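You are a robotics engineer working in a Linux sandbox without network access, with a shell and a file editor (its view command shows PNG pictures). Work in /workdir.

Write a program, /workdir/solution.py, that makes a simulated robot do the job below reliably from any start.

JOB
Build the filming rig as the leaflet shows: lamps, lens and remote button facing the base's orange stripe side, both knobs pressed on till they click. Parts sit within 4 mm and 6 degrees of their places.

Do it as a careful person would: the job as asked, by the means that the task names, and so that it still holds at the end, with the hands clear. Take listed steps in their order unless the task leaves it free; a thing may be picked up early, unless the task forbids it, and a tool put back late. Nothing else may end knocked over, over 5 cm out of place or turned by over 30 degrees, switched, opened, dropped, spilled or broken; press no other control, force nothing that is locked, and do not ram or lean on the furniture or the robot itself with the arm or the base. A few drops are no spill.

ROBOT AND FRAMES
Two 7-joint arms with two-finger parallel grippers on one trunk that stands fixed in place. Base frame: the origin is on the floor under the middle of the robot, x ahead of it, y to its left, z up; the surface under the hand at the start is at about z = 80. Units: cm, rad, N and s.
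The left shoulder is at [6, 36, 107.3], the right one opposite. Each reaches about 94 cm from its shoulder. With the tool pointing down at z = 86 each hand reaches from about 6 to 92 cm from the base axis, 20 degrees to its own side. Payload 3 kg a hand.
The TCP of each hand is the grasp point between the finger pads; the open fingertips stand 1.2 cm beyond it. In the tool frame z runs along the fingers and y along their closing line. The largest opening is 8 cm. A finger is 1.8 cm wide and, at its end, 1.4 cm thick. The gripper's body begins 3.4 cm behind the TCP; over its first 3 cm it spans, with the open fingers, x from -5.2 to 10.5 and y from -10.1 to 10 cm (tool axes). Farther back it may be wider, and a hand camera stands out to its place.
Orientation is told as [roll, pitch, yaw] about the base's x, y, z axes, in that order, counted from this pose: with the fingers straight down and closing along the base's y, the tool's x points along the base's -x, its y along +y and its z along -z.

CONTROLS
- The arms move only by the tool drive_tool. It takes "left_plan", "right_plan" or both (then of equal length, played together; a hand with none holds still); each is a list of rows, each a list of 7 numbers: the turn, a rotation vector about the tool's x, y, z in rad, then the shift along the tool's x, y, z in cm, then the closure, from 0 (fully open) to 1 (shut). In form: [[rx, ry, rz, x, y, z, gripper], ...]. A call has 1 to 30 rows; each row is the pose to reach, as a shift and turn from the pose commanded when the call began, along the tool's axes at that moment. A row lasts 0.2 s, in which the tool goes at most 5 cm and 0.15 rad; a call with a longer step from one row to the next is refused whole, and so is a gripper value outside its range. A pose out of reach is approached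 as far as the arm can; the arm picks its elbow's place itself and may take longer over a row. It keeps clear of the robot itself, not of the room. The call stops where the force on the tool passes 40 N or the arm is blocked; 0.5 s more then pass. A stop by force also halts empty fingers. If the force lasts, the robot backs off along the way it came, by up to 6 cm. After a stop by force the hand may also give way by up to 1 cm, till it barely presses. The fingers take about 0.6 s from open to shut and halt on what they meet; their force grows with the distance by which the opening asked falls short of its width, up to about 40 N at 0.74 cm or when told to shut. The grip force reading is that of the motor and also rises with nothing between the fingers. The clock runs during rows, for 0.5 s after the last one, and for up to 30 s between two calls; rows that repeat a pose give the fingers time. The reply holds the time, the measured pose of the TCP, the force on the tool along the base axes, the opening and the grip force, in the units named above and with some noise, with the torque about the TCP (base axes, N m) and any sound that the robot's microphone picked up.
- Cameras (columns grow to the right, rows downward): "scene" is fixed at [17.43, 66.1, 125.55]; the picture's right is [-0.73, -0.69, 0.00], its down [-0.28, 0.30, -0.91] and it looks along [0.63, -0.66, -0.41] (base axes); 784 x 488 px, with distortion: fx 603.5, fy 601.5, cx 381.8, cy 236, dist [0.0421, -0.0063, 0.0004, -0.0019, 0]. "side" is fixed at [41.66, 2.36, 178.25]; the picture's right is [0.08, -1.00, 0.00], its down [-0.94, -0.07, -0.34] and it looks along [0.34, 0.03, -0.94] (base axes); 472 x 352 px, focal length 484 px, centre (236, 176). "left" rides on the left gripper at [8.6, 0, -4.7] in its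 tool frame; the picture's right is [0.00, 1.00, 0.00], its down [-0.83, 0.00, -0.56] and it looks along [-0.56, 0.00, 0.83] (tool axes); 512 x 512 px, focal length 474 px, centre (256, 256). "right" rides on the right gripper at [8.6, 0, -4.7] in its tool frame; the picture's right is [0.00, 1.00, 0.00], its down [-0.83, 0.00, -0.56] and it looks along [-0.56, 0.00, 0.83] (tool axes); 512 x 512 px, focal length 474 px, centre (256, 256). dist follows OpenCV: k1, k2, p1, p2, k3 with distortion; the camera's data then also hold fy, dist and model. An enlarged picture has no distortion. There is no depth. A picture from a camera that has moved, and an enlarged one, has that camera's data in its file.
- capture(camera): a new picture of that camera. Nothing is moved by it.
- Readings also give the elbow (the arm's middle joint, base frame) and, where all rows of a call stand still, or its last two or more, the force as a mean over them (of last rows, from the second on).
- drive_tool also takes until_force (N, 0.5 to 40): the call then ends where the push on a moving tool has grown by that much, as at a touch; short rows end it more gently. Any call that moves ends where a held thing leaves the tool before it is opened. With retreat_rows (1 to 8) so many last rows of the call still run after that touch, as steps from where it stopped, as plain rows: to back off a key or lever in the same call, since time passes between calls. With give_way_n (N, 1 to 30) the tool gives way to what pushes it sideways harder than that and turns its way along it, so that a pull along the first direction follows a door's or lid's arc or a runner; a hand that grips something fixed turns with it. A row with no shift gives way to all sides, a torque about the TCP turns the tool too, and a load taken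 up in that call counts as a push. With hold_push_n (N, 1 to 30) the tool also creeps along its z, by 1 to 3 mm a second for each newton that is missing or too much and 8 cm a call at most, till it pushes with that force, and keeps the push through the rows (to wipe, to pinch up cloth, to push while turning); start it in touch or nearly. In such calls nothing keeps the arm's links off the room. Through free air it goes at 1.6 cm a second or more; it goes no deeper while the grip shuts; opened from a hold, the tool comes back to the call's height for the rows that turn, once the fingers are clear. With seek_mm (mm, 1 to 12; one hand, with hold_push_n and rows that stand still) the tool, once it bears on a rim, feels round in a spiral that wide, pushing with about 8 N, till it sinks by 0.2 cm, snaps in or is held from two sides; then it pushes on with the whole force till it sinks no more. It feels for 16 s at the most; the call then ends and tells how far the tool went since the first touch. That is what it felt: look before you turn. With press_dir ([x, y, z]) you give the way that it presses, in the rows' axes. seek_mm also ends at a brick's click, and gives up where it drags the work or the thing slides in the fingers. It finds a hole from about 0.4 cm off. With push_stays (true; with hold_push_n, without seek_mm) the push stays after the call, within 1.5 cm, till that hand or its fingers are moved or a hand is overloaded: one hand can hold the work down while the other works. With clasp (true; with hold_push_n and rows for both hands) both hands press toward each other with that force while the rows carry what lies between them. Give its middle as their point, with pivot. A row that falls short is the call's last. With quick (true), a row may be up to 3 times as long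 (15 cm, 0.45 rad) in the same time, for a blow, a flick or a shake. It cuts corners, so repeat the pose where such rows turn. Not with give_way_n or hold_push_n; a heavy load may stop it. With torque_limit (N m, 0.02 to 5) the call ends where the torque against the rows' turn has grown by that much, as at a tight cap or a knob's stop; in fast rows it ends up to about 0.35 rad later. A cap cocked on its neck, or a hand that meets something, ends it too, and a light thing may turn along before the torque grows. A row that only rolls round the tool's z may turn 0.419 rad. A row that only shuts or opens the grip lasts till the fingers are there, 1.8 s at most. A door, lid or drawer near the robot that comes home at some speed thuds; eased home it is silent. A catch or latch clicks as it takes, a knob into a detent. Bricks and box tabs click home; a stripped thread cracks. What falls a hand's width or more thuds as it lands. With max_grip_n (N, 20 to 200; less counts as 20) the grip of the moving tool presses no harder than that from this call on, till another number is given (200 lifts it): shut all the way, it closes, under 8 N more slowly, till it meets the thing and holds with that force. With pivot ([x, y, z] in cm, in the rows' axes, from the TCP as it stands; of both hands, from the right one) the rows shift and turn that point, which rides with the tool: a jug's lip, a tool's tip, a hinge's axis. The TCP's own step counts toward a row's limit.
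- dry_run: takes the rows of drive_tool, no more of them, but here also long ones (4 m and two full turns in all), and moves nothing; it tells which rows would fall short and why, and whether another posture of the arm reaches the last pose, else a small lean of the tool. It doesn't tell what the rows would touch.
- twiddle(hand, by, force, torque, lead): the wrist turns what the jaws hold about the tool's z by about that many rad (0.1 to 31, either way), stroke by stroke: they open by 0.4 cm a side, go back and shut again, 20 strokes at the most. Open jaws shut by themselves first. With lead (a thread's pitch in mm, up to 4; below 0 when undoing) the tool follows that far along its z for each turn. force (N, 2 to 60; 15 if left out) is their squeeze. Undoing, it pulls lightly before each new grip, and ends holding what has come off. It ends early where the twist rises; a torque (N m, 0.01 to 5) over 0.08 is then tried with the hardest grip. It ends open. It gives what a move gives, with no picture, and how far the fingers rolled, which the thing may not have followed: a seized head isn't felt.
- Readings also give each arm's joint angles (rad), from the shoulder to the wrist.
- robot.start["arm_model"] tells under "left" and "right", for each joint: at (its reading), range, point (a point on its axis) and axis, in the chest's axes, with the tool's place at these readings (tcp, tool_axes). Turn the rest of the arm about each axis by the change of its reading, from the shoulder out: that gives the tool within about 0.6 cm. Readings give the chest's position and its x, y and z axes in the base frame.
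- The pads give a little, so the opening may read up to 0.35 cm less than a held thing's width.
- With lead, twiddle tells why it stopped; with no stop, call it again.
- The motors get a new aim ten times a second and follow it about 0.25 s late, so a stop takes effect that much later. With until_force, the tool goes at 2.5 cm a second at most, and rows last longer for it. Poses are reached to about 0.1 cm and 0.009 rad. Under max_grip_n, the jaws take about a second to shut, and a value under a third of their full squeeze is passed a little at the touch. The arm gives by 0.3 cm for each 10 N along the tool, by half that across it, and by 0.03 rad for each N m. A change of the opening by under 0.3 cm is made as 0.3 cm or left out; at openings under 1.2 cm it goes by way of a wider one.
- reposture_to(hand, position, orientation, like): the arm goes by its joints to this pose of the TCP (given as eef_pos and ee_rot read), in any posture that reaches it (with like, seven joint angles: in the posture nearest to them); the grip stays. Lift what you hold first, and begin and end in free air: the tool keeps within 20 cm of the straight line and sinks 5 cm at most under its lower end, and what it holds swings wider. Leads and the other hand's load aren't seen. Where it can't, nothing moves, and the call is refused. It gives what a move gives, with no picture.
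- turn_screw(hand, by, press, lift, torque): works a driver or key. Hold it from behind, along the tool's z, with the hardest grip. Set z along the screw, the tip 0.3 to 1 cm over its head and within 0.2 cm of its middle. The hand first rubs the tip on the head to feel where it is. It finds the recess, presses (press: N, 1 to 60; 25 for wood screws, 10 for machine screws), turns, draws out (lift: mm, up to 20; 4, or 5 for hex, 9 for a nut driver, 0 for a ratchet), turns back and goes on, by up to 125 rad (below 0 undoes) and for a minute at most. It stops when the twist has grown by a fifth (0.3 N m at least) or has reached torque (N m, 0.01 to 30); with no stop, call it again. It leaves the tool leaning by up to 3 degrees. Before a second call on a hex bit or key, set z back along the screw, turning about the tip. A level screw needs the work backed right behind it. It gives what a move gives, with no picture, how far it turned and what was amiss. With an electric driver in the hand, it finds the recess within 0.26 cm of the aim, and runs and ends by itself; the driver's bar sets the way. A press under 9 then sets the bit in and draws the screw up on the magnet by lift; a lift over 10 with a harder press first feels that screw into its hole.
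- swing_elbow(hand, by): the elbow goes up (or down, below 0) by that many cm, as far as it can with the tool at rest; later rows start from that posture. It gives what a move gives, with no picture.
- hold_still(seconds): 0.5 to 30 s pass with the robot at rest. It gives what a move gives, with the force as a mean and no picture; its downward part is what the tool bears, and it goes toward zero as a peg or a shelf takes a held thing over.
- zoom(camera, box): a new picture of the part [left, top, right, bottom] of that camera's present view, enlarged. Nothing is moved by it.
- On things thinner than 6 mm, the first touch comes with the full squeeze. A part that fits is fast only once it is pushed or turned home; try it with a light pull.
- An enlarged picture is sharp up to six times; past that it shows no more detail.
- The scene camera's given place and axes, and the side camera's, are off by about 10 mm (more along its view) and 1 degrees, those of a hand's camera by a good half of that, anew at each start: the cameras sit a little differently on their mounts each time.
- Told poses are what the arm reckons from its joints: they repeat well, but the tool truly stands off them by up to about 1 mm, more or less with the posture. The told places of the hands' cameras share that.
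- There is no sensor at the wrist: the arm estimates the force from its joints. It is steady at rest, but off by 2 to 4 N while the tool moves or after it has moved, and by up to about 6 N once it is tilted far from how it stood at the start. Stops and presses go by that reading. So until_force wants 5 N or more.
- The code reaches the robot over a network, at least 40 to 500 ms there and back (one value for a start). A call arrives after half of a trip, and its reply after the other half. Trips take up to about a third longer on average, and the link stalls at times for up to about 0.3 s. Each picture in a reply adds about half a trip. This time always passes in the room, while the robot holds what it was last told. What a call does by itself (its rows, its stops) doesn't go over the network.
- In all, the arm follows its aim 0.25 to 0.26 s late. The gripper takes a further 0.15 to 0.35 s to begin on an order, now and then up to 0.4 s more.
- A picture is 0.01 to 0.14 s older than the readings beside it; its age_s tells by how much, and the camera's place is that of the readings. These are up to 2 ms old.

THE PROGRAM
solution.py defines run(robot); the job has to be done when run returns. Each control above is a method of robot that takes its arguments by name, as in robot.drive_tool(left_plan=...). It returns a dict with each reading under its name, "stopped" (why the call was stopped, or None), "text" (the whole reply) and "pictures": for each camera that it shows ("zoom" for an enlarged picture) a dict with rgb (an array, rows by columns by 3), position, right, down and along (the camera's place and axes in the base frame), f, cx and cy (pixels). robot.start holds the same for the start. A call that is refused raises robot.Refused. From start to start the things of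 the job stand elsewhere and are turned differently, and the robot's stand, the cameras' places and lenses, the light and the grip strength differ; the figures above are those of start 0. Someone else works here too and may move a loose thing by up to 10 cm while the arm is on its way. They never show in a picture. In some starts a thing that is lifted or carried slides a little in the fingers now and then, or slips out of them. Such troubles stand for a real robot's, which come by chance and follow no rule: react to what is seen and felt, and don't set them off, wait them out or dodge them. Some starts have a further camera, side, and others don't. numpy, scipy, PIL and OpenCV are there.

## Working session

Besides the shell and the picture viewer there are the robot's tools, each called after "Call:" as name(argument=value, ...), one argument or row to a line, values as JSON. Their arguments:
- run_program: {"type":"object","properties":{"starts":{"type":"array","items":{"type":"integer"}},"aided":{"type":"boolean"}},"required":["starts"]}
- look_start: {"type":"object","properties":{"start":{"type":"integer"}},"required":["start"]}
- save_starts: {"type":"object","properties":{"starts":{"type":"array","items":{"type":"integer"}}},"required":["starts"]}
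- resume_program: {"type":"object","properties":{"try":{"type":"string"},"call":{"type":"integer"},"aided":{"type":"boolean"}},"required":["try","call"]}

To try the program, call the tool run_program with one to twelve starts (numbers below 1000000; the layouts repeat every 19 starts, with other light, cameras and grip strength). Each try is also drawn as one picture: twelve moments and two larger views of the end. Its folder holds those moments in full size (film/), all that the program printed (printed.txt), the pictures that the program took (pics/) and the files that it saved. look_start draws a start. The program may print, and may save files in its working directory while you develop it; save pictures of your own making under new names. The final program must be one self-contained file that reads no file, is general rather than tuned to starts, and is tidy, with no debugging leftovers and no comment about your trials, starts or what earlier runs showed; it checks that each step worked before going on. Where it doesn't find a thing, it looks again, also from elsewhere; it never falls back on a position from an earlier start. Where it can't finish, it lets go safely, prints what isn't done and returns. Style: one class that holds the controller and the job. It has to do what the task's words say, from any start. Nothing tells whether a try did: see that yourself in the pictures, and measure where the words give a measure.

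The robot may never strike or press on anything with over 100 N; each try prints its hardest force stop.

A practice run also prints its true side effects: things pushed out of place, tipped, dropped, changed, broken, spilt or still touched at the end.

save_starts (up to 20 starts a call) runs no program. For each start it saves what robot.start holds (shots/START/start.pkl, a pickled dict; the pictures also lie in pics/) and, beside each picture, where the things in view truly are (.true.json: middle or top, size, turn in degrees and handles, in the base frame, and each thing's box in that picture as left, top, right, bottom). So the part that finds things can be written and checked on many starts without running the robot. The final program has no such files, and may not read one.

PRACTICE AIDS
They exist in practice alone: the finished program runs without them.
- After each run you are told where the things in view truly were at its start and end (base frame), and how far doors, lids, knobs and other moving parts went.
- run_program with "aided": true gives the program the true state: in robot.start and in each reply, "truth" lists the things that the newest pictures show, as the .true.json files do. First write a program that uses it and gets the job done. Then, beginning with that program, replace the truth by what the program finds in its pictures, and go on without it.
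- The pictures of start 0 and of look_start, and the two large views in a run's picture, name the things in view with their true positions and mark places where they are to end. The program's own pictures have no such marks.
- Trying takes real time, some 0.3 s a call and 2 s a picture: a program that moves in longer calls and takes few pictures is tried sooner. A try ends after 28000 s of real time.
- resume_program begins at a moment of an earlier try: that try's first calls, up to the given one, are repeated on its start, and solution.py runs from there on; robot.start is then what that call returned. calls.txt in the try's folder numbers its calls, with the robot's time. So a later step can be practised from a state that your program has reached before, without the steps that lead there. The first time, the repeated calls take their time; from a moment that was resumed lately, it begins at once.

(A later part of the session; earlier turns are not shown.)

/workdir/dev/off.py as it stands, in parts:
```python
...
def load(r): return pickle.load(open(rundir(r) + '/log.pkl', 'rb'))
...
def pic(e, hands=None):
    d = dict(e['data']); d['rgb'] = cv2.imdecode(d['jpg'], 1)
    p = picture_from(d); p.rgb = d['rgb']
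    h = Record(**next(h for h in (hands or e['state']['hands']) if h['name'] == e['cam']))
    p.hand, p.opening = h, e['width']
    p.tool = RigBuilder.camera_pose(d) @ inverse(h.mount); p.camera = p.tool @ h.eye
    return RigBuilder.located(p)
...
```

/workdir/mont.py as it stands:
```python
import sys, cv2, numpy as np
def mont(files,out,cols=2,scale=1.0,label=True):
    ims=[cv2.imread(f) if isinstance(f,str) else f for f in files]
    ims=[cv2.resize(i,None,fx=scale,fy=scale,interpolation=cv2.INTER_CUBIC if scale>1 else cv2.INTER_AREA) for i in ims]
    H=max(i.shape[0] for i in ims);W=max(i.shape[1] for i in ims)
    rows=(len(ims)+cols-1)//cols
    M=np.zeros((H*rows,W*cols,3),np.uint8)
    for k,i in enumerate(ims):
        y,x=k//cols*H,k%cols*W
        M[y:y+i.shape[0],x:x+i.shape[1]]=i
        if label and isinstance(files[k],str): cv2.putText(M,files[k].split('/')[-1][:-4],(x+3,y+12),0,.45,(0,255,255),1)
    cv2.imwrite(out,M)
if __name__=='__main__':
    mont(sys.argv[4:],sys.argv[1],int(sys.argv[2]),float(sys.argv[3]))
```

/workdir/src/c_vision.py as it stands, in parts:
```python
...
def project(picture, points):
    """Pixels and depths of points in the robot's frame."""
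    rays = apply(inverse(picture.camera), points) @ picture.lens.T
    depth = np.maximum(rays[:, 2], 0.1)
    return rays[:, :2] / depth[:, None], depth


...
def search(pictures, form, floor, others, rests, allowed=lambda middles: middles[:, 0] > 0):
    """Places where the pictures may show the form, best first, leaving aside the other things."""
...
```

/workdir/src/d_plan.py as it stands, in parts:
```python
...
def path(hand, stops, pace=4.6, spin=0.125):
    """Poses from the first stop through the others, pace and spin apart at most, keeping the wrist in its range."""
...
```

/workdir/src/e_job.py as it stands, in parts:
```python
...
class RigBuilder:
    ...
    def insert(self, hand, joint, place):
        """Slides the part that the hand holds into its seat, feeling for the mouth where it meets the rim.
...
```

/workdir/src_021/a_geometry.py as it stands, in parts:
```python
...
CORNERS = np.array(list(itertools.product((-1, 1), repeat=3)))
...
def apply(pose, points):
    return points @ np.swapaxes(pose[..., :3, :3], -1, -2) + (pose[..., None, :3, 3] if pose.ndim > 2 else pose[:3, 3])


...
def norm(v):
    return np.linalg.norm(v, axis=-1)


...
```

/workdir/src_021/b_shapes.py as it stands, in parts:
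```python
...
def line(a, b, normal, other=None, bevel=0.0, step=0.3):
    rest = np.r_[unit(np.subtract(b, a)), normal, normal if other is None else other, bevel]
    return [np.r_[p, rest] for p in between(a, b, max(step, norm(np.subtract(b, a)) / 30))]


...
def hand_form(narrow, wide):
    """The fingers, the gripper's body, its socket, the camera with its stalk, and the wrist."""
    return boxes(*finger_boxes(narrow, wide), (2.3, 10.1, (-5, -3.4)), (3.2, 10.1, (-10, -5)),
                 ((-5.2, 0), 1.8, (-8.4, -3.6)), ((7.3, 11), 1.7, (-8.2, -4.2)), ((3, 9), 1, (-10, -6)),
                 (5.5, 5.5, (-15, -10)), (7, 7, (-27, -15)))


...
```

```bash
cd /workdir; cat > dev/elbow.py <<'E'
import sys,glob,re; sys.path.insert(0,'/workdir/dev')
import numpy as np,pickle
np.set_printoptions(precision=2,suppress=True,linewidth=200)
st=pickle.load(open('/workdir/shots/0/start.pkl','rb'))
def skew(a): return np.array([[0,-a[2],a[1]],[a[2],0,-a[0]],[-a[1],a[0],0]])
class Arm:
    def __init__(s,h):
        m=st['arm_model'][h];s.at=np.array(m['at']);s.lim=np.array(m['range'])
        s.pt=np.array(m['point'])+[0,0,107.3];s.ax=np.array(m['axis']);s.ax/=np.linalg.norm(s.ax,axis=1)[:,None]
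        s.R=np.array(m['tool_axes']).T; s.p=np.array(m['tcp'])+[0,0,107.3]
    def fk(s,q):
        n=len(q);R=np.tile(np.eye(3),(n,1,1));t=np.zeros((n,3));P=[];A=[]
        for j in range(7):
            P.append(R@s.pt[j]+t);A.append(R@s.ax[j]);K=skew(s.ax[j]);d=(q[:,j]-s.at[j])[:,None,None]
            R=R@(np.eye(3)+np.sin(d)*K+(1-np.cos(d))*K@K);t=P[-1]-R@s.pt[j]
        return R@s.R,R@s.p+t,np.stack(P,1),np.stack(A,1)
ARMS={'l':Arm('left'),'r':Arm('right')}
def feats(h,p,a):
    side=1 if h=='l' else -1; sh=np.array([6,36*side,107.3]); w=p-20.7*a-sh
    out=w*[1,1,0]; out/=np.linalg.norm(out); lat=np.cross([0,0,1],out)*side
    return np.linalg.norm(w),a@out,a@lat
if __name__=='__main__':
  for f in sorted(glob.glob('runs/0[12]*/trace.txt')):
    if f<'runs/014': continue
    plan='';worst={}
    for l in open(f):
        if 'PLAN' in l: plan=l.strip()
        m=re.search(r' drive ([lr]) .* j \[(.*?)\]',l)
        if m:
            h=m.group(1);q=np.array([[float(x) for x in m.group(2).split(',')]]);R,p,P,A=ARMS[h].fk(q)
            e=P[0,3]; d=np.hypot(max(abs(e[0])-5,0),e[1])
            if d<worst.get(plan,(99,))[0]: worst[plan]=(d,h,e,q[0],p[0],feats(h,p[0],R[0,:,2]),'blocked' in l)
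    for k,v in worst.items():
        if v[0]<19: print(f[5:-10],k[8:14],f'{v[0]:.0f}',v[1],v[2].round(),v[3],v[4].round(),np.round(v[5],2),v[6],re.sub(r'.*?\] *(\[.*)cpu.*',r'\1',k[16:])[-60:])
E
python3 dev/elbow.py; grep -E "PLAN.*knob|EXC" runs/023_start151/trace.txt | cut -c1-170
```

```text
016_start4 c198]  4 r [ -1.  -4. 109.] [ 2.   1.4 -1.1  1.8  0.1  0.9 -1.3] [49.  7. 80.] [65.41 -0.24  0.88] False [0.7 0.  4.3] [ 16. -18.] 41 39.8 -> [-47. -47.] 135 15.6 
016_start4 c214]  18 r [  1. -18. 134.] [ 2.1  0.8 -2.5  2.5  0.4  1.4 -0.7] [ 40. -45. 112.] [44.14 -0.06  0.03] False [ 0. -0.] -45 24.6 -> [-0.  0.] 0 6.2 
017_start16 c121]  18 l [  0.  18. 134.] [-1.  -0.8  0.6  2.5  0.4  1.4 -0.6] [ 40.  45. 113.] [44.14 -0.04  0.01] False [  0. -15.] -180 4.4 -> [ -0. -15.] -180 3.9 
018_start8 c339]  9 l [ -1.   9. 125.] [ 2.1  0.9 -1.2  2.6  2.   0.3 -0.8] [46. 17. 85.] [34.33  0.44  0.33] False [0. 0. 5.] [-48.  29.] 59 11.0 -> [ -0. -34.] 0 43.5 
018_start8 c353]  15 l [  2.  15. 132.] [ 2.   0.9 -2.5  2.5  0.5  1.4 -0.8] [ 40.  46. 114.] [44.08  0.05  0.02] False [0. 0.] -90 35.7 -> [0. 0.] 0 13.7 
018_start8 c369]  15 l [  2.  15. 132.] [ 2.   0.9 -2.5  2.5  0.5  1.4 -0.7] [ 40.  46. 114.] [44.08  0.05  0.02] False [0. 0.] 0 29.0 -> [-0.  0.] -1 7.5 
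019_start5 c657]  4 r [  7.  -4. 103.] [ 1.8  1.7 -1.6  2.  -0.3 -0.2  2. ] [ 67.   5. 102.] [57.76  0.69  0.72] False [0. 0.] -6 3.9 -> [  0. -89.] 0 15.6 
020_start13 c407]  17 r [ 20.  -8. 117.] [ 1.3  1.1 -0.8  1.5  0.7  0.9 -0. ] [62.  6. 78.] [70.73 -0.03  0.17] False [15.  4.] 89 8.3 -> [15.  1.] 90 3.6 
020_start13 c584]  19 r [  1. -19. 134.] [ 2.1  0.8 -2.6  2.5  0.4  1.4 -0.7] [ 39. -47. 114.] [44.14 -0.01 -0.02] False [  0. -87.] -180 11.2 -> [  0. -51.] -179 9.4 
020_start13 c624]  18 r [ -1. -18. 134.] [ 2.2  0.8 -2.5  2.3  0.4  1.6 -0.4] [ 41. -37. 119.] [49.17 -0.08  0.01] False [75.  3.] -103 6.4 -> [75.  1.] -93 7.7 
020_start14 c353]  16 r [ 16. -11. 126.] [ 1.2  0.7 -0.1  1.8 -1.1  1.6 -0.6] [47.  4. 89.] [63.03 -0.36  0.91] False [0.7 0.  9.3] [ 8. -9.] 41 19.2 -> [-55. -55.] 135 19.6 
020_start7 c356]  14 r [ 14. -10. 126.] [ 1.5  0.8 -0.9  2.5  0.  -0.4  0.9] [ 55. -11.  83.] [44.35  0.52  0.43] False [0.7 0.  4.6] [-33.  30.] 48 20.8 -> [ -0. -45.] 0 33.1 
021_start42 c74] P 18 r [ 20. -10. 121.] [ 1.   0.9  0.3  1.6 -1.3  1.8 -0.6] [43. 11. 85.] [67.2  -0.38  0.9 ] False .    1.969 5.033] [14.  1.] 90 13.9 -> [-53. -53.] 135 14.2 
021_start42 c473]  13 r [ 15.  -9. 124.] [ 1.4  0.8 -0.5  1.8 -1.6  0.6 -0.7] [53. 16. 83.] [60.53  0.45  0.78] False [0.  0.  3.4] [ 17. -17.] 45 27.0 -> [ -0. -66.] 180 13.2 
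021_start42 c558]  4 r [  3.  -4. 112.] [ 1.9  1.3 -1.1  1.8  0.   0.9 -1.3] [53.  4. 83.] [65.42 -0.22  0.88] False [0.7 0.  4.3] [ 16. -18.] 41 39.9 -> [-47. -47.] 135 15.5 
021_start45 c102]  5 r [ -3.  -5. 103.] [ 2.1  1.6 -1.2  2.3  2.4  0.4 -3.4] [ 55. -11.  86.] [41.67  0.66  0.5 ] False [0.  0.  3.3] [ 17. -17.] 45 39.5 -> [  0. -66.] 180 32.5 
021_start45 c113]  4 r [  3.  -4. 104.] [ 1.9  1.6 -1.3  2.   2.2  0.3 -3.6] [63. -4. 91.] [50.53  0.7   0.53] False [ -1. -65.] 176 34.9 -> [  0. -66.] 180 25.4 
021_start45 c485]  15 l [ 16.  10. 125.] [ 1.4  0.8 -0.7  1.6 -1.4  0.6 -1. ] [ 63. -17.  98.] [65.78  0.5   0.82] False [-12.  -2.] -109 11.8 -> [ -0. -74.] -180 8.5 
021_start46 c117]  7 r [  5.  -7. 122.] [ 1.8  0.9 -0.7  1.9 -0.6  1.  -0.8] [42.  8. 81.] [62.4  -0.28  0.85] False 88  0.    4.2 ] [ 17. -17.] 45 30.8 -> [-47. -47.] 135 17.7 
021_start46 c235]  12 l [ 13.   9. 125.] [ 1.5  0.8 -0.7  1.9 -0.3  1.5 -0.7] [45. 10. 86.] [60.99 -0.7   0.61] False [0.7 0.  5.9] [-17. -17.] -45 38.1 -> [66. -0.] -90 21.1 
021_start46 c486]  16 l [ 12.  15. 131.] [-1.5 -0.6  2.   1.7  0.5  1.2  1.1] [ 56.  -5. 104.] [66.8  -0.    0.08] False [24.  3.] 89 12.4 -> [24.  2.] 90 4.1 
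021_start51 c103]  13 r [ 16.  -8. 121.] [ 1.3  0.9 -0.2  1.5 -1.   1.5 -0.7] [48. 13. 86.] [69.9  -0.32  0.9 ] False 0.    1.969 5.033] [14.  1.] 90 9.3 -> [-53. -53.] 135 11.9 
021_start52 c90] P 11 l [ 10.  10. 127.] [ 1.6  0.7 -0.6  1.9 -0.8  1.2 -0.8] [47. -4. 89.] [61.73 -0.29  0.88] False   0.    4.2 ] [-24.   0.] -90 27.5 -> [ 47. -47.] -135 19.8 
023_start135  18 l [ 19.  12. 124.] [-1.8 -0.9  2.   1.3  0.7  1.4  0.9] [ 65.  -4. 104.] [73.8  -0.02  0.1 ] False 
023_start135 c123]  15 l [  3.  15. 132.] [-1.2 -0.9  0.7  2.5  0.5  1.5 -0.8] [ 38.  45. 112.] [43.54 -0.08 -0.  ] False [-0. -7.] -180 2.1 -> [-0. -7.] -181 3.6 
023_start144 c240]  6 r [  8.  -5. 117.] [ 1.7  1.1 -0.9  2.2  0.8 -0.5 -2.2] [59. -0. 89.] [49.65  0.67  0.65] False [0.7 0.  4.6] [ 9. -7.] 50 37.6 -> [ -0. -78.] 180 21.3 
023_start144 c250]  4 r [  6.  -3. 109.] [ 1.8  1.4 -1.1  2.   0.9 -0.2 -2.2] [62.  4. 90.] [55.7   0.61  0.71] True [0.7 0.  4.6] [  2. -67.] 160 27.4 -> [ -0. -78.] 180 13.6 
023_start144 c253]  4 r [  0.  -4. 104.] [ 2.   1.6 -1.3  1.8  0.1  1.  -1.3] [55.  2. 89.] [65.27 -0.24  0.96] True [0.7 0.  4.6] [  0. -70.] 167 23.5 -> [-55. -55.] 135 14.2 
023_start144 c261]  15 r [ 14. -12. 128.] [ 1.5  0.7 -0.8  1.9  0.6  0.8 -2. ] [52.  7. 86.] [62.51  0.01  0.06] False [-0.  0.] 135 19.1 -> [-0.  0.] 0 2.9 
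023_start144 c277]  4 r [  3.  -4. 109.] [ 1.9  1.4 -1.1  1.9  1.2 -0.1 -2.3] [58. 11. 90.] [56.87  0.6   0.7 ] False -0.7  0.   4.3] [  7. -15.] 41 37.0 -> [  0. -78.] 180 13.5 
023_start144 c287]  3 r [  3.  -3. 107.] [ 1.9  1.5 -1.2  2.   0.8 -0.1 -2.1] [61.  7. 92.] [56.74  0.58  0.76] False 0.7 -0.   4.3] [  0. -72.] 166 18.5 -> [  0. -78.] 180 21.2 
023_start144 c290]  4 r [  3.  -4. 104.] [ 1.9  1.6 -1.3  1.9  0.7  0.  -2. ] [62. 11. 94.] [59.9   0.57  0.78] False 0.7 -0.   4.3] [  0. -74.] 171 20.4 -> [  0. -78.] 180 13.5 
023_start144 c293]  4 r [  3.  -4. 104.] [ 1.9  1.6 -1.3  2.   0.7 -0.1 -2. ] [63.  7. 95.] [57.16  0.6   0.78] True 0.7 -0.   4.3] [ -0. -76.] 173 18.4 -> [  0. -78.] 180 21.2 
023_start144 c296]  4 r [  3.  -4. 104.] [ 1.9  1.6 -1.3  1.9  0.6 -0.  -2. ] [62. 11. 93.] [60.27  0.57  0.79] False 0.7 -0.   4.3] [  1. -77.] 177 21.0 -> [  0. -78.] 180 13.5 
023_start144 c299]  4 r [  3.  -4. 104.] [ 1.9  1.6 -1.3  2.   0.6 -0.1 -2. ] [62.  7. 94.] [57.54  0.6   0.78] True 0.7 -0.   4.3] [  1. -78.] 178 18.6 -> [  0. -78.] 180 21.2 
023_start144 c302]  4 r [  3.  -4. 104.] [ 1.9  1.6 -1.3  1.9  0.6 -0.  -2. ] [62. 11. 93.] [60.27  0.57  0.79] False 0.7 -0.   4.3] [  1. -78.] 178 20.6 -> [  0. -78.] 180 13.5 
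023_start144 c305]  4 r [  3.  -4. 104.] [ 1.9  1.6 -1.3  2.   0.6 -0.1 -2. ] [62.  7. 94.] [57.54  0.6   0.78] False 0.7 -0.   4.3] [ -0. -78.] 178 18.3 -> [  0. -78.] 180 21.2 
023_start144 c308]  4 r [  3.  -4. 104.] [ 1.9  1.6 -1.3  1.9  0.5  0.  -1.9] [62. 12. 92.] [60.58  0.56  0.79] False 0.7 -0.   4.3] [ -0. -78.] 179 20.1 -> [  0. -78.] 180 13.5 
023_start144 c311]  4 r [  3.  -4. 104.] [ 1.9  1.6 -1.3  2.   0.5 -0.1 -1.9] [62.  8. 93.] [57.86  0.6   0.78] True 0.7 -0.   4.3] [ -1. -78.] 179 17.9 -> [  0. -78.] 180 21.2 
023_start144 c314]  12 r [ 16.  -5. 108.] [ 1.5  1.5 -1.4  1.3  0.3  0.1 -1.9] [ 72.  22. 103.] [71.55  0.71  0.68] False [  1. -78.] 179 20.1 -> [ -1. -78.] 179 6.1 
023_start144 c337]  4 r [ -0.  -4. 107.] [ 2.   1.5 -1.2  1.8  0.   1.  -1.3] [53.  3. 86.] [65.28 -0.26  0.95] False  -0.009  4.325] [ -1. -76.] 179 6.2 -> [-54. -54.] 135 14.4 
023_start148 c300]  17 r [ 20.  -8. 117.] [ 1.1  1.  -0.   1.2 -0.3  0.8  1.2] [44. 33. 83.] [75.68  0.15  0.22] False [  1. -17.] 5 4.3 -> [-0.  4.] 0 11.2 
023_start151 c285]  16 l [ 16.  12. 127.] [ 1.3  0.7 -0.4  1.8 -0.2  1.3 -0.6] [43. -2. 83.] [64.38 -0.55  0.4 ] False [0.62 0.   1.45] [ -3. -24.] -8 44.3 -> [43. -0.] -90 14.1 
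[ 586.5 c269] PLAN right knob left cost 2.1 w1.8  [0.  0.  1.7] [-0. -7.] -4 25.6 -> [-0. -4.] 0 1.6 cpu 32.4
[ 615.0 c285] PLAN left knob left cost 6.3 w1.8 STATION [47. -0. 80.] [0.62 0.   1.45] [ -3. -24.] -8 44.3 -> [43. -0.] -90 14.1 cpu 32.2
[ 668.1 c299] PLAN left knob left cost 1.4 w1.8  [0.  0.  1.7] [ 0. -0.] -30 26.2 -> [0. 3.] 0 9.8 cpu 1.4
```

```bash
cd /workdir; cat > /tmp/cam.py <<'E'
import sys; sys.path.insert(0,'/workdir/dev')
from off import *
ims=[]
for r,idx in (('022_start45',(14,22)),('023_start135',None),('023_start145',None)):
    L=load(r)
    if idx is None:
        idx=[i for i,e in enumerate(L['log']) if any(h['load'] is not None and h['name']!=e['cam'] for h in e['state']['hands'])][::3][:2]
    for i in idx:
        e=L['log'][i]; p=pic(e,L['end']['hands']); h=next(h for h in e['state']['hands'] if h['name']!=e['cam'])
        z=2; im=cv2.resize(p.rgb[...,::-1].copy(),None,fx=z,fy=z,interpolation=cv2.INTER_CUBIC)
        for s in hand_form(.3,.3).solids[6:11]:
            c=project(p,apply(h['aim'],s[:3]+s[3:]*CORNERS))[0]
            for a in range(8):
                for b in range(a):
                    if np.abs(CORNERS[a]-CORNERS[b]).sum()==2: cv2.line(im,tuple(np.int32((c[a]+.5)*z)),tuple(np.int32((c[b]+.5)*z)),(0,255,0),1,cv2.LINE_AA)
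        ims.append(im[450:1000,200:850].copy())
mont(ims,'v/cam.png',3,1)
E
OMP_NUM_THREADS=1 python3 /tmp/cam.py
```

```text
(no output)
```

View /workdir/v/cam.png

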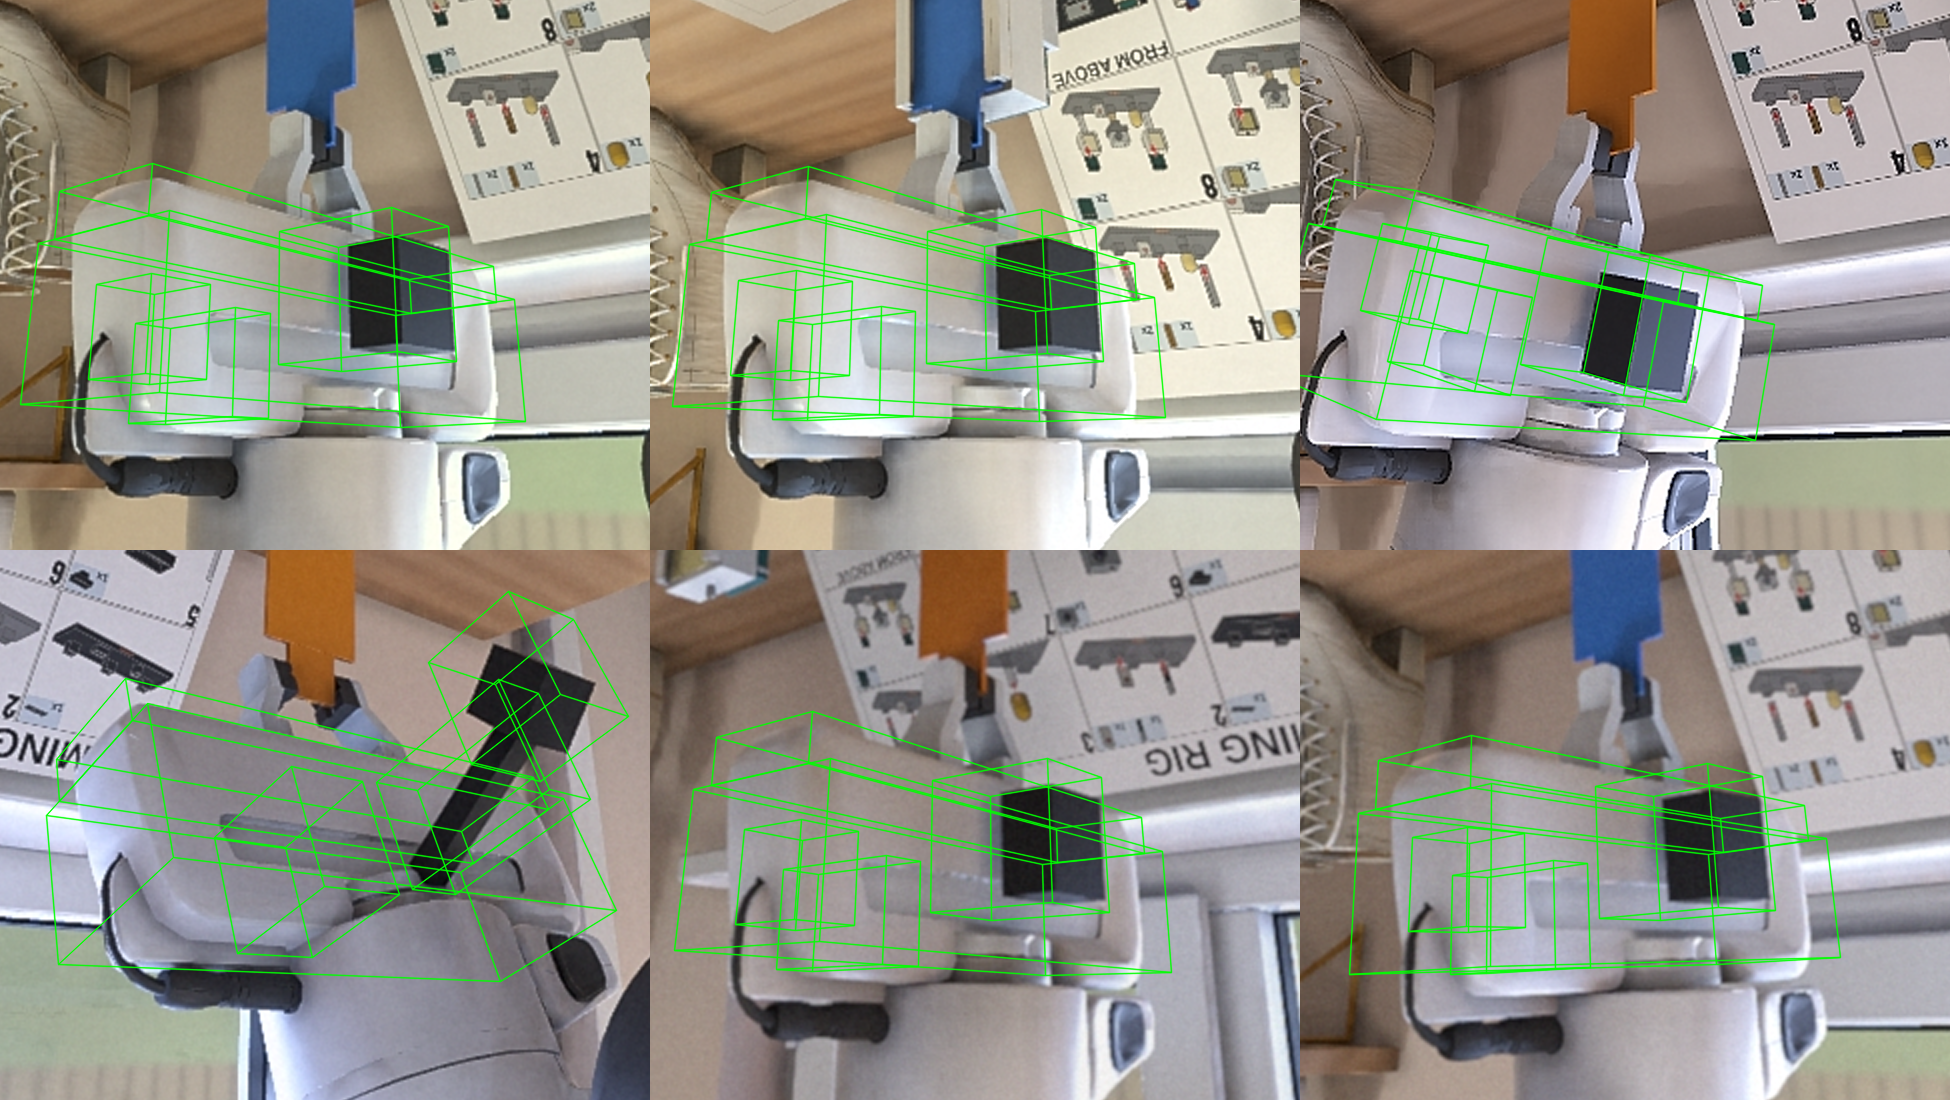

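```bash
cd /workdir; cp -r src src_023; ls; wc -l src/*; cat build.sh; cat /tmp/ed.py
```

```text
build.sh
dev
mont.py
pics
runs
shots
solution.py
src
src_017
src_018
src_020
src_021
src_023
start0
v
   88 src/a_geometry.py
  220 src/b_shapes.py
  334 src/c_vision.py
  213 src/d_plan.py
  806 src/e_job.py
 1661 total
#!/bin/bash
# ./build.sh final | ./build.sh [number or list of steps whose part the harness lets fall] ["('run', call)" to resume from]
cd /workdir
cat src/[a-e]_*.py > solution.py
[ "$1" = final ] || sed "s/DROPSPEC/${1:-0}/; s/RESUMESPEC/${2:-None}/" dev/harness.py >> solution.py
python3 -c "import ast;ast.parse(open('solution.py').read())" && wc -l solution.py
def sub(f,a,b,n=1):
    s=open(f).read(); assert s.count(a)==n,(a,s.count(a)); open(f,'w').write(s.replace(a,b))
A,B,C,D,J=['/workdir/src/'+n+'.py' for n in ('a_geometry','b_shapes','c_vision','d_plan','e_job')]
```

```bash
cd /workdir; cat src/a_geometry.py src/b_shapes.py
```

```text
"""Builds the filming rig with two arms, guided by the hand cameras.

Every part is known by its shape. Its pose is found by fitting that shape's edges and colours to pictures. A search
over grasps then picks a hand and a grip that reach both the part and its seat without touching anything else.
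Units are cm, rad and N. A part's frame has its origin under its middle, z up, and its front toward -x.
"""
import itertools
import re
from types import SimpleNamespace as Record

import cv2
import numpy as np
from numpy.linalg import inv as inverse
from scipy.optimize import least_squares
from scipy.spatial.transform import Rotation

X, Y, Z = np.eye(3)
CORNERS = np.array(list(itertools.product((-1, 1), repeat=3)))


# ---------------------------------------------------------------- geometry

def frame(rotation=np.eye(3), position=(0, 0, 0)):
    """A 4 x 4 pose, or a stack of them."""
    out = np.zeros(np.broadcast_shapes(np.shape(rotation)[:-2], np.shape(position)[:-1]) + (4, 4))
    out[..., :3, :3], out[..., :3, 3], out[..., 3, 3] = rotation, position, 1
    return out


def shift(vector):
    return frame(position=vector)


def turn(vector):
    vector = np.asarray(vector, float)
    return frame(Rotation.from_rotvec(vector.reshape(-1, 3)).as_matrix().reshape(vector.shape + (3,)))


def apply(pose, points):
    return points @ np.swapaxes(pose[..., :3, :3], -1, -2) + (pose[..., None, :3, 3] if pose.ndim > 2 else pose[:3, 3])


def nudge(pose, change):
    """Shifts a pose by change[:3] and turns it about its origin by change[3:], both along the outer axes."""
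    return frame(turn(change[..., 3:6])[..., :3, :3] @ pose[..., :3, :3], pose[..., :3, 3] + change[..., :3])


def difference(pose, start):
    """The nudge that takes start to pose."""
    rotation = Rotation.from_matrix(pose[..., :3, :3] @ np.swapaxes(start[..., :3, :3], -1, -2))
    return np.concatenate([pose[..., :3, 3] - start[..., :3, 3], rotation.as_rotvec()], -1)


def close(pose, other, limit):
    """Are two poses within so many cm of each other, with a turn counted at an arm of 5 cm?"""
    return norm(norm((pose - other) * [3.5, 3.5, 3.5, 1])) < limit


def tipping(start, end):
    """The rotation vector that takes one direction to another the shortest way."""
    return unit(np.cross(start, end)) * np.arccos(np.clip(dot(start, end), -1, 1))[..., None]


def doubt(position, rotation, lever=(0, 0, 0)):
    """The covariance of a nudge, from its deviations; lever leads from the centre of turning to the origin."""
    root = np.diag(np.r_[np.broadcast_to(position, 3), np.broadcast_to(rotation, 3)]).astype(float)
    root[:3, 3:] = np.cross(root[3:, 3:], lever).T
    return root @ root.T


def norm(v):
    return np.linalg.norm(v, axis=-1)


def unit(v):
    return v / (norm(v)[..., None] + 1e-12)


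def dot(a, b):
    return (a * b).sum(-1)


def between(a, b, step):
    """The middles of equal stretches from a to b, each about step long."""
    count = max(1, round(np.linalg.norm(np.subtract(b, a)) / step))
    return a + np.multiply.outer((np.arange(count) + 0.5) / count, np.subtract(b, a))


# ---------------------------------------------------------------- shapes
# A piece lists edge samples (point, tangent, the two faces' normals, bevel radius), flank samples of round pieces
# (point on the axis, axis, radius, outward slope, side), skin samples (point, normal, colour) and a solid box.

RED, TEAL, YELLOW, BLUE, ORANGE, GOLD, PALE, SILVER, DARK, SLATE, CREAM, SHADE, LIGHT = range(13)
COLOUR_RANGES = np.array([  # from and to, of log(red / green), log(blue / green) and log(brightness / 100)
    [0.4, 1.3, -0.3, 0.3, -1, 1], [-1, -0.2, -0.25, 0.2, -1.2, 1], [0.03, 0.33, -1.6, -0.55, -0.6, 1],
    [-1, -0.25, 0.3, 0.9, -1, 1], [0.37, 0.9, -1.3, -0.35, -1, 1], [0, 0.33, -1, -0.35, -1.2, 1],
    [-0.14, 0.19, -0.3, 0.23, -0.25, 1], [-0.12, 0.17, -0.15, 0.2, -0.7, 1], [-0.17, 0.2, -0.15, 0.3, -3, -0.25],
    [-0.17, 0.11, 0, 0.3, -3, 0.35], [-0.05, 0.22, -0.75, -0.22, -0.5, 1], [-9, 9, -9, 9, -3, -0.2],
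    [-9, 9, -9, 9, 0.05, 2]])


def extent(*spans):
    """Middle and half size of a box; each span is (from, to) or a half size about zero."""
    low, high = np.array([(-s, s) if np.isscalar(s) else sorted(s) for s in spans], float).T
    return (low + high) / 2, (high - low) / 2


def line(a, b, normal, other=None, bevel=0.0, step=0.3):
    rest = np.r_[unit(np.subtract(b, a)), normal, normal if other is None else other, bevel]
    return [np.r_[p, rest] for p in between(a, b, max(step, norm(np.subtract(b, a)) / 30))]


def block(x, y, z, colour, bevel=0.04):
    middle, half = extent(x, y, z)
    inner, edges, skin = half - bevel, [], []
    for k, sign in itertools.product(range(3), (-1, 1)):
        along, a, b = np.roll(np.eye(3), -k, 0) * [[1], [sign], [1]]
        for side in (-b, b):
            centre = middle + (a + side) * inner
            edges += line(centre - along * inner, centre + along * inner, a, side, bevel)
        for p, q in itertools.product(*(between(-d * inner, d * inner, max(0.5, d @ half / 5)) for d in (along, b))):
            skin.append(np.r_[middle + a * half + p + q, a, colour])
    return Record(edges=edges, flanks=[], skin=skin, solids=[np.r_[middle, half]])


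def outline(x, y, z, normal):
    """The rim of a square hole or the border of a flat mark; the span along normal is a single level."""
    middle, half = extent(x, y, z)
    a, b = np.diag(half)[half > 0]
    corners = middle + np.array([a + b, a - b, -a - b, b - a, a + b])
    edges = sum((line(p, q, normal) for p, q in zip(corners, corners[1:])), [])
    return Record(edges=edges, flanks=[], skin=[], solids=[])


def lathe(profile, colour, at=(0, 0, 0), axis=Z, smooth=False):
    """A solid of revolution; the (radius, height) profile runs from its foot to its top."""
    profile = np.array([(0, profile[0][1]), *profile, (0, profile[-1][1])], float)
    normals = unit(np.diff(profile, axis=0))[:, ::-1] * [1, -1]
    count = int(np.clip(24 * profile[:, 0].max(), 12, 32))
    spokes = turn(np.outer(np.arange(count) * 2 * np.pi / count, axis))[:, :3, :3] @ Y
    edges, flanks, skin = [], [], []
    for (r, h), a, b in zip(profile[1:], normals, normals[1:]):
        edges += [np.r_[at + r * s + h * axis, np.cross(axis, s), a[0] * s + a[1] * axis, b[0] * s + b[1] * axis,
                        -1e-6 * smooth] for s in spokes]
    for a, b, n in zip(profile, profile[1:], normals):
        skin += [np.r_[at + r * s + h * axis, n[0] * s + n[1] * axis, colour]
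                 for r, h in between(a, b, 0.6) for s in spokes[::2] if norm(b - a) > 0.25]
        if n[0] > 0.3:
            flanks += [np.r_[at + h * axis, axis, r, n, side] for r, h in between(a, b, 0.3) for side in (-1, 1)]
    low, high = profile[[0, -1], 1]
    half = np.where(axis, (high - low) / 2, profile[:, 0].max())
    return Record(edges=edges, flanks=flanks, skin=skin, solids=[np.r_[at + axis * (low + high) / 2, half]])


def disc(radius, colour, at, axis):
    """A round mark: a button, or the mouth of a round hole."""
    return lathe([(radius, -0.02), (radius, 0.01)], colour, at, axis, smooth=True)


def spot(colour, at, normal):
    """A point of a face that tells it from the opposite face."""
    return Record(edges=[], flanks=[], skin=[np.r_[at, normal, colour]] * 8, solids=[])


def shape(*pieces):
    """Joins pieces, leaving out the seams between flush blocks; each sample gets the number of its solid."""
    edges, flanks, skin, solids = [], [], [], []
    for piece in pieces:
        solids += piece.solids
        for rows, more in ((edges, piece.edges), (flanks, piece.flanks), (skin, piece.skin)):
            rows += [np.r_[row, len(solids) - 1] for row in more]
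    edges, skin, solids = np.array(edges), np.array(skin), np.array(solids)
    a, b, bevel = edges[:, 6:9], edges[:, 9:12], edges[:, 12:13]
    past_a, past_b, past_both = (within(solids, edges[:, :3] + bevel * (a + b) + 0.05 * way)
                                 for way in (a - b, b - a, a + b))
    seam = (past_a | past_b) & ~past_both & (bevel[:, 0] > 0)
    return bounded(solids, edges=edges[~seam], flanks=np.reshape(flanks, (-1, 11)), skin=skin, aspects=None,
                   colour=np.bincount(np.int32(skin[:, 6])).argmax())


def within(solids, points):
    return (np.abs(points[..., None, :] - solids[:, :3]) < solids[:, 3:]).all(-1).any(-1)


def bounded(solids, **more):
    low, high = (solids[:, :3] - solids[:, 3:]).min(0), (solids[:, :3] + solids[:, 3:]).max(0)
    return Record(solids=solids, middle=(low + high) / 2, half=(high - low) / 2, **more)


def boxes(*spans):
    """A form that is only ever kept clear of."""
    return bounded(np.array([np.concatenate(extent(*span)) for span in spans]))


def level(z):
    return z, z


def fingertips(opening):
    """The fingers' ends, with the edges that the hand's own camera sees, in the tool's frame."""
    pieces = []
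    for side in (-1, 1):
        inside, seam, outside = side * (opening / 2 + np.array([0.25, 0.92, 1.43]))
        pad = block(0.9, (inside, seam), (-0.62, 0.9), DARK)
        shell = block(0.9, (seam, outside), (-0.62, 0.9), SILVER)
        ends = (([0.9, seam, -0.62], [0.9, seam, 0.9]), ([0.7, inside, 1.08], [0.7, seam, 1.08]),
                ([0.9, inside, -0.62], [0.9, seam, -0.62]))
        pad.edges = [row for a, b in ends for row in line(a, b, X, -X, step=0.1)]
        shell.edges = line([0.9, outside, -0.62], [0.9, outside, 0.6], X, -X, step=0.2)
        pieces += [pad, shell]
    return shape(*pieces)


def finger_boxes(narrow, wide):
    """The room that the fingers sweep between two openings, in the tool's frame."""
    return [(x, (side * (narrow / 2 + inner), side * (wide / 2 + outer)), z) for side in (-1, 1)
            for x, inner, outer, z in ((0.9, 0, 1.45, (-0.65, 0.9)), (0.7, 0, 1.45, (0.9, 1.15)),
                                       (1.05, 0.6, 2.6, (-3.4, -0.65)))]


def hand_form(narrow, wide):
    """The fingers, the gripper's body, its socket, the camera with its stalk, and the wrist."""
    return boxes(*finger_boxes(narrow, wide), (2.3, 10.1, (-5, -3.4)), (3.2, 10.1, (-10, -5)),
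                 ((-5.2, 0), 1.8, (-8.4, -3.6)), ((7.3, 11), 1.7, (-8.2, -4.2)), ((3, 9), 1, (-10, -6)),
                 (5.5, 5.5, (-15, -10)), (7, 7, (-27, -15)))


POST_SOCKETS = [(1.8, y) for y in (11, 0, -11)]
SHAPES = {
    'base': shape(
        block(5, 15, (0, 1.6), SLATE, 0.45), block((-5.02, -4.9), 2, (0.5, 1.17), ORANGE, 0),
        lathe([(1.35, 1.6), (1.35, 3.6)], SLATE, (-2.6, 5.6, 0)), disc(1.05, DARK, (-2.6, 5.6, 3.6), Z),
        block((-3.58, -1.62), (-7.5, -3.7), (1.5, 3.2), SLATE, 0.08),
        outline((-3.28, -1.92), (-7.18, -4.02), level(3.2), Z),
        *[piece for x, y in POST_SOCKETS for piece in (
            block((x - 1.3, x + 1.3), (y - 1.3, y + 1.3), (1.5, 4), SLATE, 0.1),
            outline((x - 0.857, x + 0.857), (y - 0.857, y + 0.857), level(4), Z))]),
    'mat': shape(block(13.75, 39.45, (-0.5, 0), PALE)),
    'narrow rack': shape(block(11.5, 2.4, (0, 2), SLATE)),
    'wide rack': shape(block(9.5, 3.4, (0, 2), SLATE)),
    'microphone': shape(
        lathe([(0.9, 0), (0.9, 4.5)], DARK), lathe([(0.9, 4.5), (0.9, 6.9), (0.75, 7.3)], SILVER)),
    'remote': shape(block(0.6, 1.5, (0, 5.2), PALE, 0.2), disc(0.75, RED, (-0.63, 0, 3.8), -X)),
    'windshield': shape(
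        lathe([(1.45, 0), (1.7, 0.4), (1.7, 2.8), (1.45, 3.6), (0.7, 4.1), (0.1, 4.2)], YELLOW, smooth=True),
        disc(1.05, SHADE, (0, 0, 0), -Z)),
    'short post': shape(block(0.79, 0.79, (0, 7), GOLD)),
    'long post': shape(block(0.79, 0.79, (0, 11), SILVER)),
    'cradle': shape(
        block(1.8, 3.1, (1.9, 3.5), DARK, 0.07), outline(1.5, 2.8, level(3.5), Z),
        block(1.29, 1.29, (0, 2), DARK, 0.08), outline(0.85, 0.85, level(0), -Z)),
    'camera': shape(
        block(1.39, 2.69, (0, 4.6), PALE, 0.33), disc(0.4, RED, (0, 1.4, 4.65), Z),
        lathe([(1.18, 1.39), (1.18, 2.18)], DARK, (0, -0.8, 3), -X), block((1.3, 1.41), 2.25, (1.62, 4.22), DARK, 0)),
    'lamp': shape(
        block(1.3, 2.8, (0, 6.2), PALE, 0.1), outline(0.85, 0.85, level(0), -Z),
        block((1.2, 3.35), 2.3, (0, 2.8), PALE), outline((1.3, 3.03), 1.95, level(2.8), Z),
        lathe([(0.3, 6.2), (0.3, 6.85), (0.2, 7)], SILVER, (0.1, 0, 0)),
        block((-2.05, -1.3), 2, (0, 0.37), PALE), block((-1.34, -1.25), 2.1, (0.8, 5.75), CREAM, 0),
        *[block(x, side * np.array(y), (0, 5.8), PALE)
          for side in (-1, 1) for x, y in (((-2.05, -1.3), (2.4, 2.8)), ((-2.05, -1.73), (2, 2.4)))]),
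    'battery': shape(block(0.8, 1.9, (0, 5.2), TEAL, 0.16), block(0.81, 1.91, (4.4, 4.8), PALE, 0)),
    'orange filter': shape(block(0.15, 2.34, (0, 5.6), ORANGE), block(0.15, 1.2, (5.5, 7.8), ORANGE)),
    'blue filter': shape(block(0.15, 2.34, (0, 5.6), BLUE), block(0.15, 1.2, (5.5, 7.8), BLUE)),
    'knob': shape(
        lathe([(0.9, 0), (0.9, 1.4), (0.8, 1.5)], RED), spot(LIGHT, 1.5 * Z, Z), disc(0.37, SHADE, (0, 0, 0), -Z)),
}


def hidden(points, eye, solids):
    """For each point and each box (middle, half size): does the box hide the point from eye?"""
    ray = (eye - points)[:, None] + 1e-9
    middle, width = (solids[:, :3] - points[:, None]) / ray, np.abs(solids[:, 3:] / ray)
    enter, leave = (middle - width).max(2), (middle + width).min(2)
    return (leave - np.maximum(enter, 0) > 0.001) & (enter < 1)


def in_sight(form, eye, rows, weights):
    """The rows (point first, solid's number last) that weigh and that no other solid of the form hides."""
    rows, weights = rows[weights > 0.02], weights[weights > 0.02]
    clear = ~(hidden(rows[:, :3], eye, form.solids) & (rows[:, -1:] != np.arange(len(form.solids)))).any(1)
    return np.c_[rows[clear, :-1], weights[clear]]


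def edges_seen(form, eye):
    """Rows of point, tangent and weight for the outlines and creases that show from eye."""
    e, f = form.edges, form.flanks
    point, a, b, bevel = e[:, :3], e[:, 6:9], e[:, 9:12], e[:, 12]
    fa, fb = dot(eye - point, a) - bevel, dot(eye - point, b) - bevel
    border = fa * fb < 0
    normal = unit(np.where(border[:, None], a * np.abs(fb)[:, None] + b * np.abs(fa)[:, None], a + b))
    crease = (fa > 0) * (bevel >= 0) * np.where(dot(a, b) > 0.99, 1, 0.5) / (1 + (180 * bevel / norm(eye - point)) ** 2)
    axis, (radius, outward, upward, side) = f[:, 3:6], f[:, 6:10].T[..., None]
    height = dot(eye - f[:, :3], axis)[:, None]
    across = eye - f[:, :3] - height * axis
    cos = (radius - upward * height / outward) / (norm(across)[:, None] + 1e-9)
    spoke = cos * unit(across) + side * np.sqrt(np.clip(1 - cos ** 2, 0, 1)) * np.cross(axis, unit(across))
    rows = np.r_[np.c_[point + normal * bevel[:, None], e[:, 3:6], e[:, -1]],
                 np.c_[f[:, :3] + spoke * radius, axis * outward - spoke * upward, f[:, -1]]]
    return in_sight(form, eye, rows, np.r_[np.where(border, 1, crease), np.abs(cos[:, 0]) < 0.95])


def skin_seen(form, eye):
    """Rows of point, colour and weight for the faces that show from eye."""
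    facing = dot(unit(eye - form.skin[:, :3]), form.skin[:, 3:6])
    return in_sight(form, eye, form.skin[:, [0, 1, 2, 6, 7]], facing * (facing > 0.2))
```

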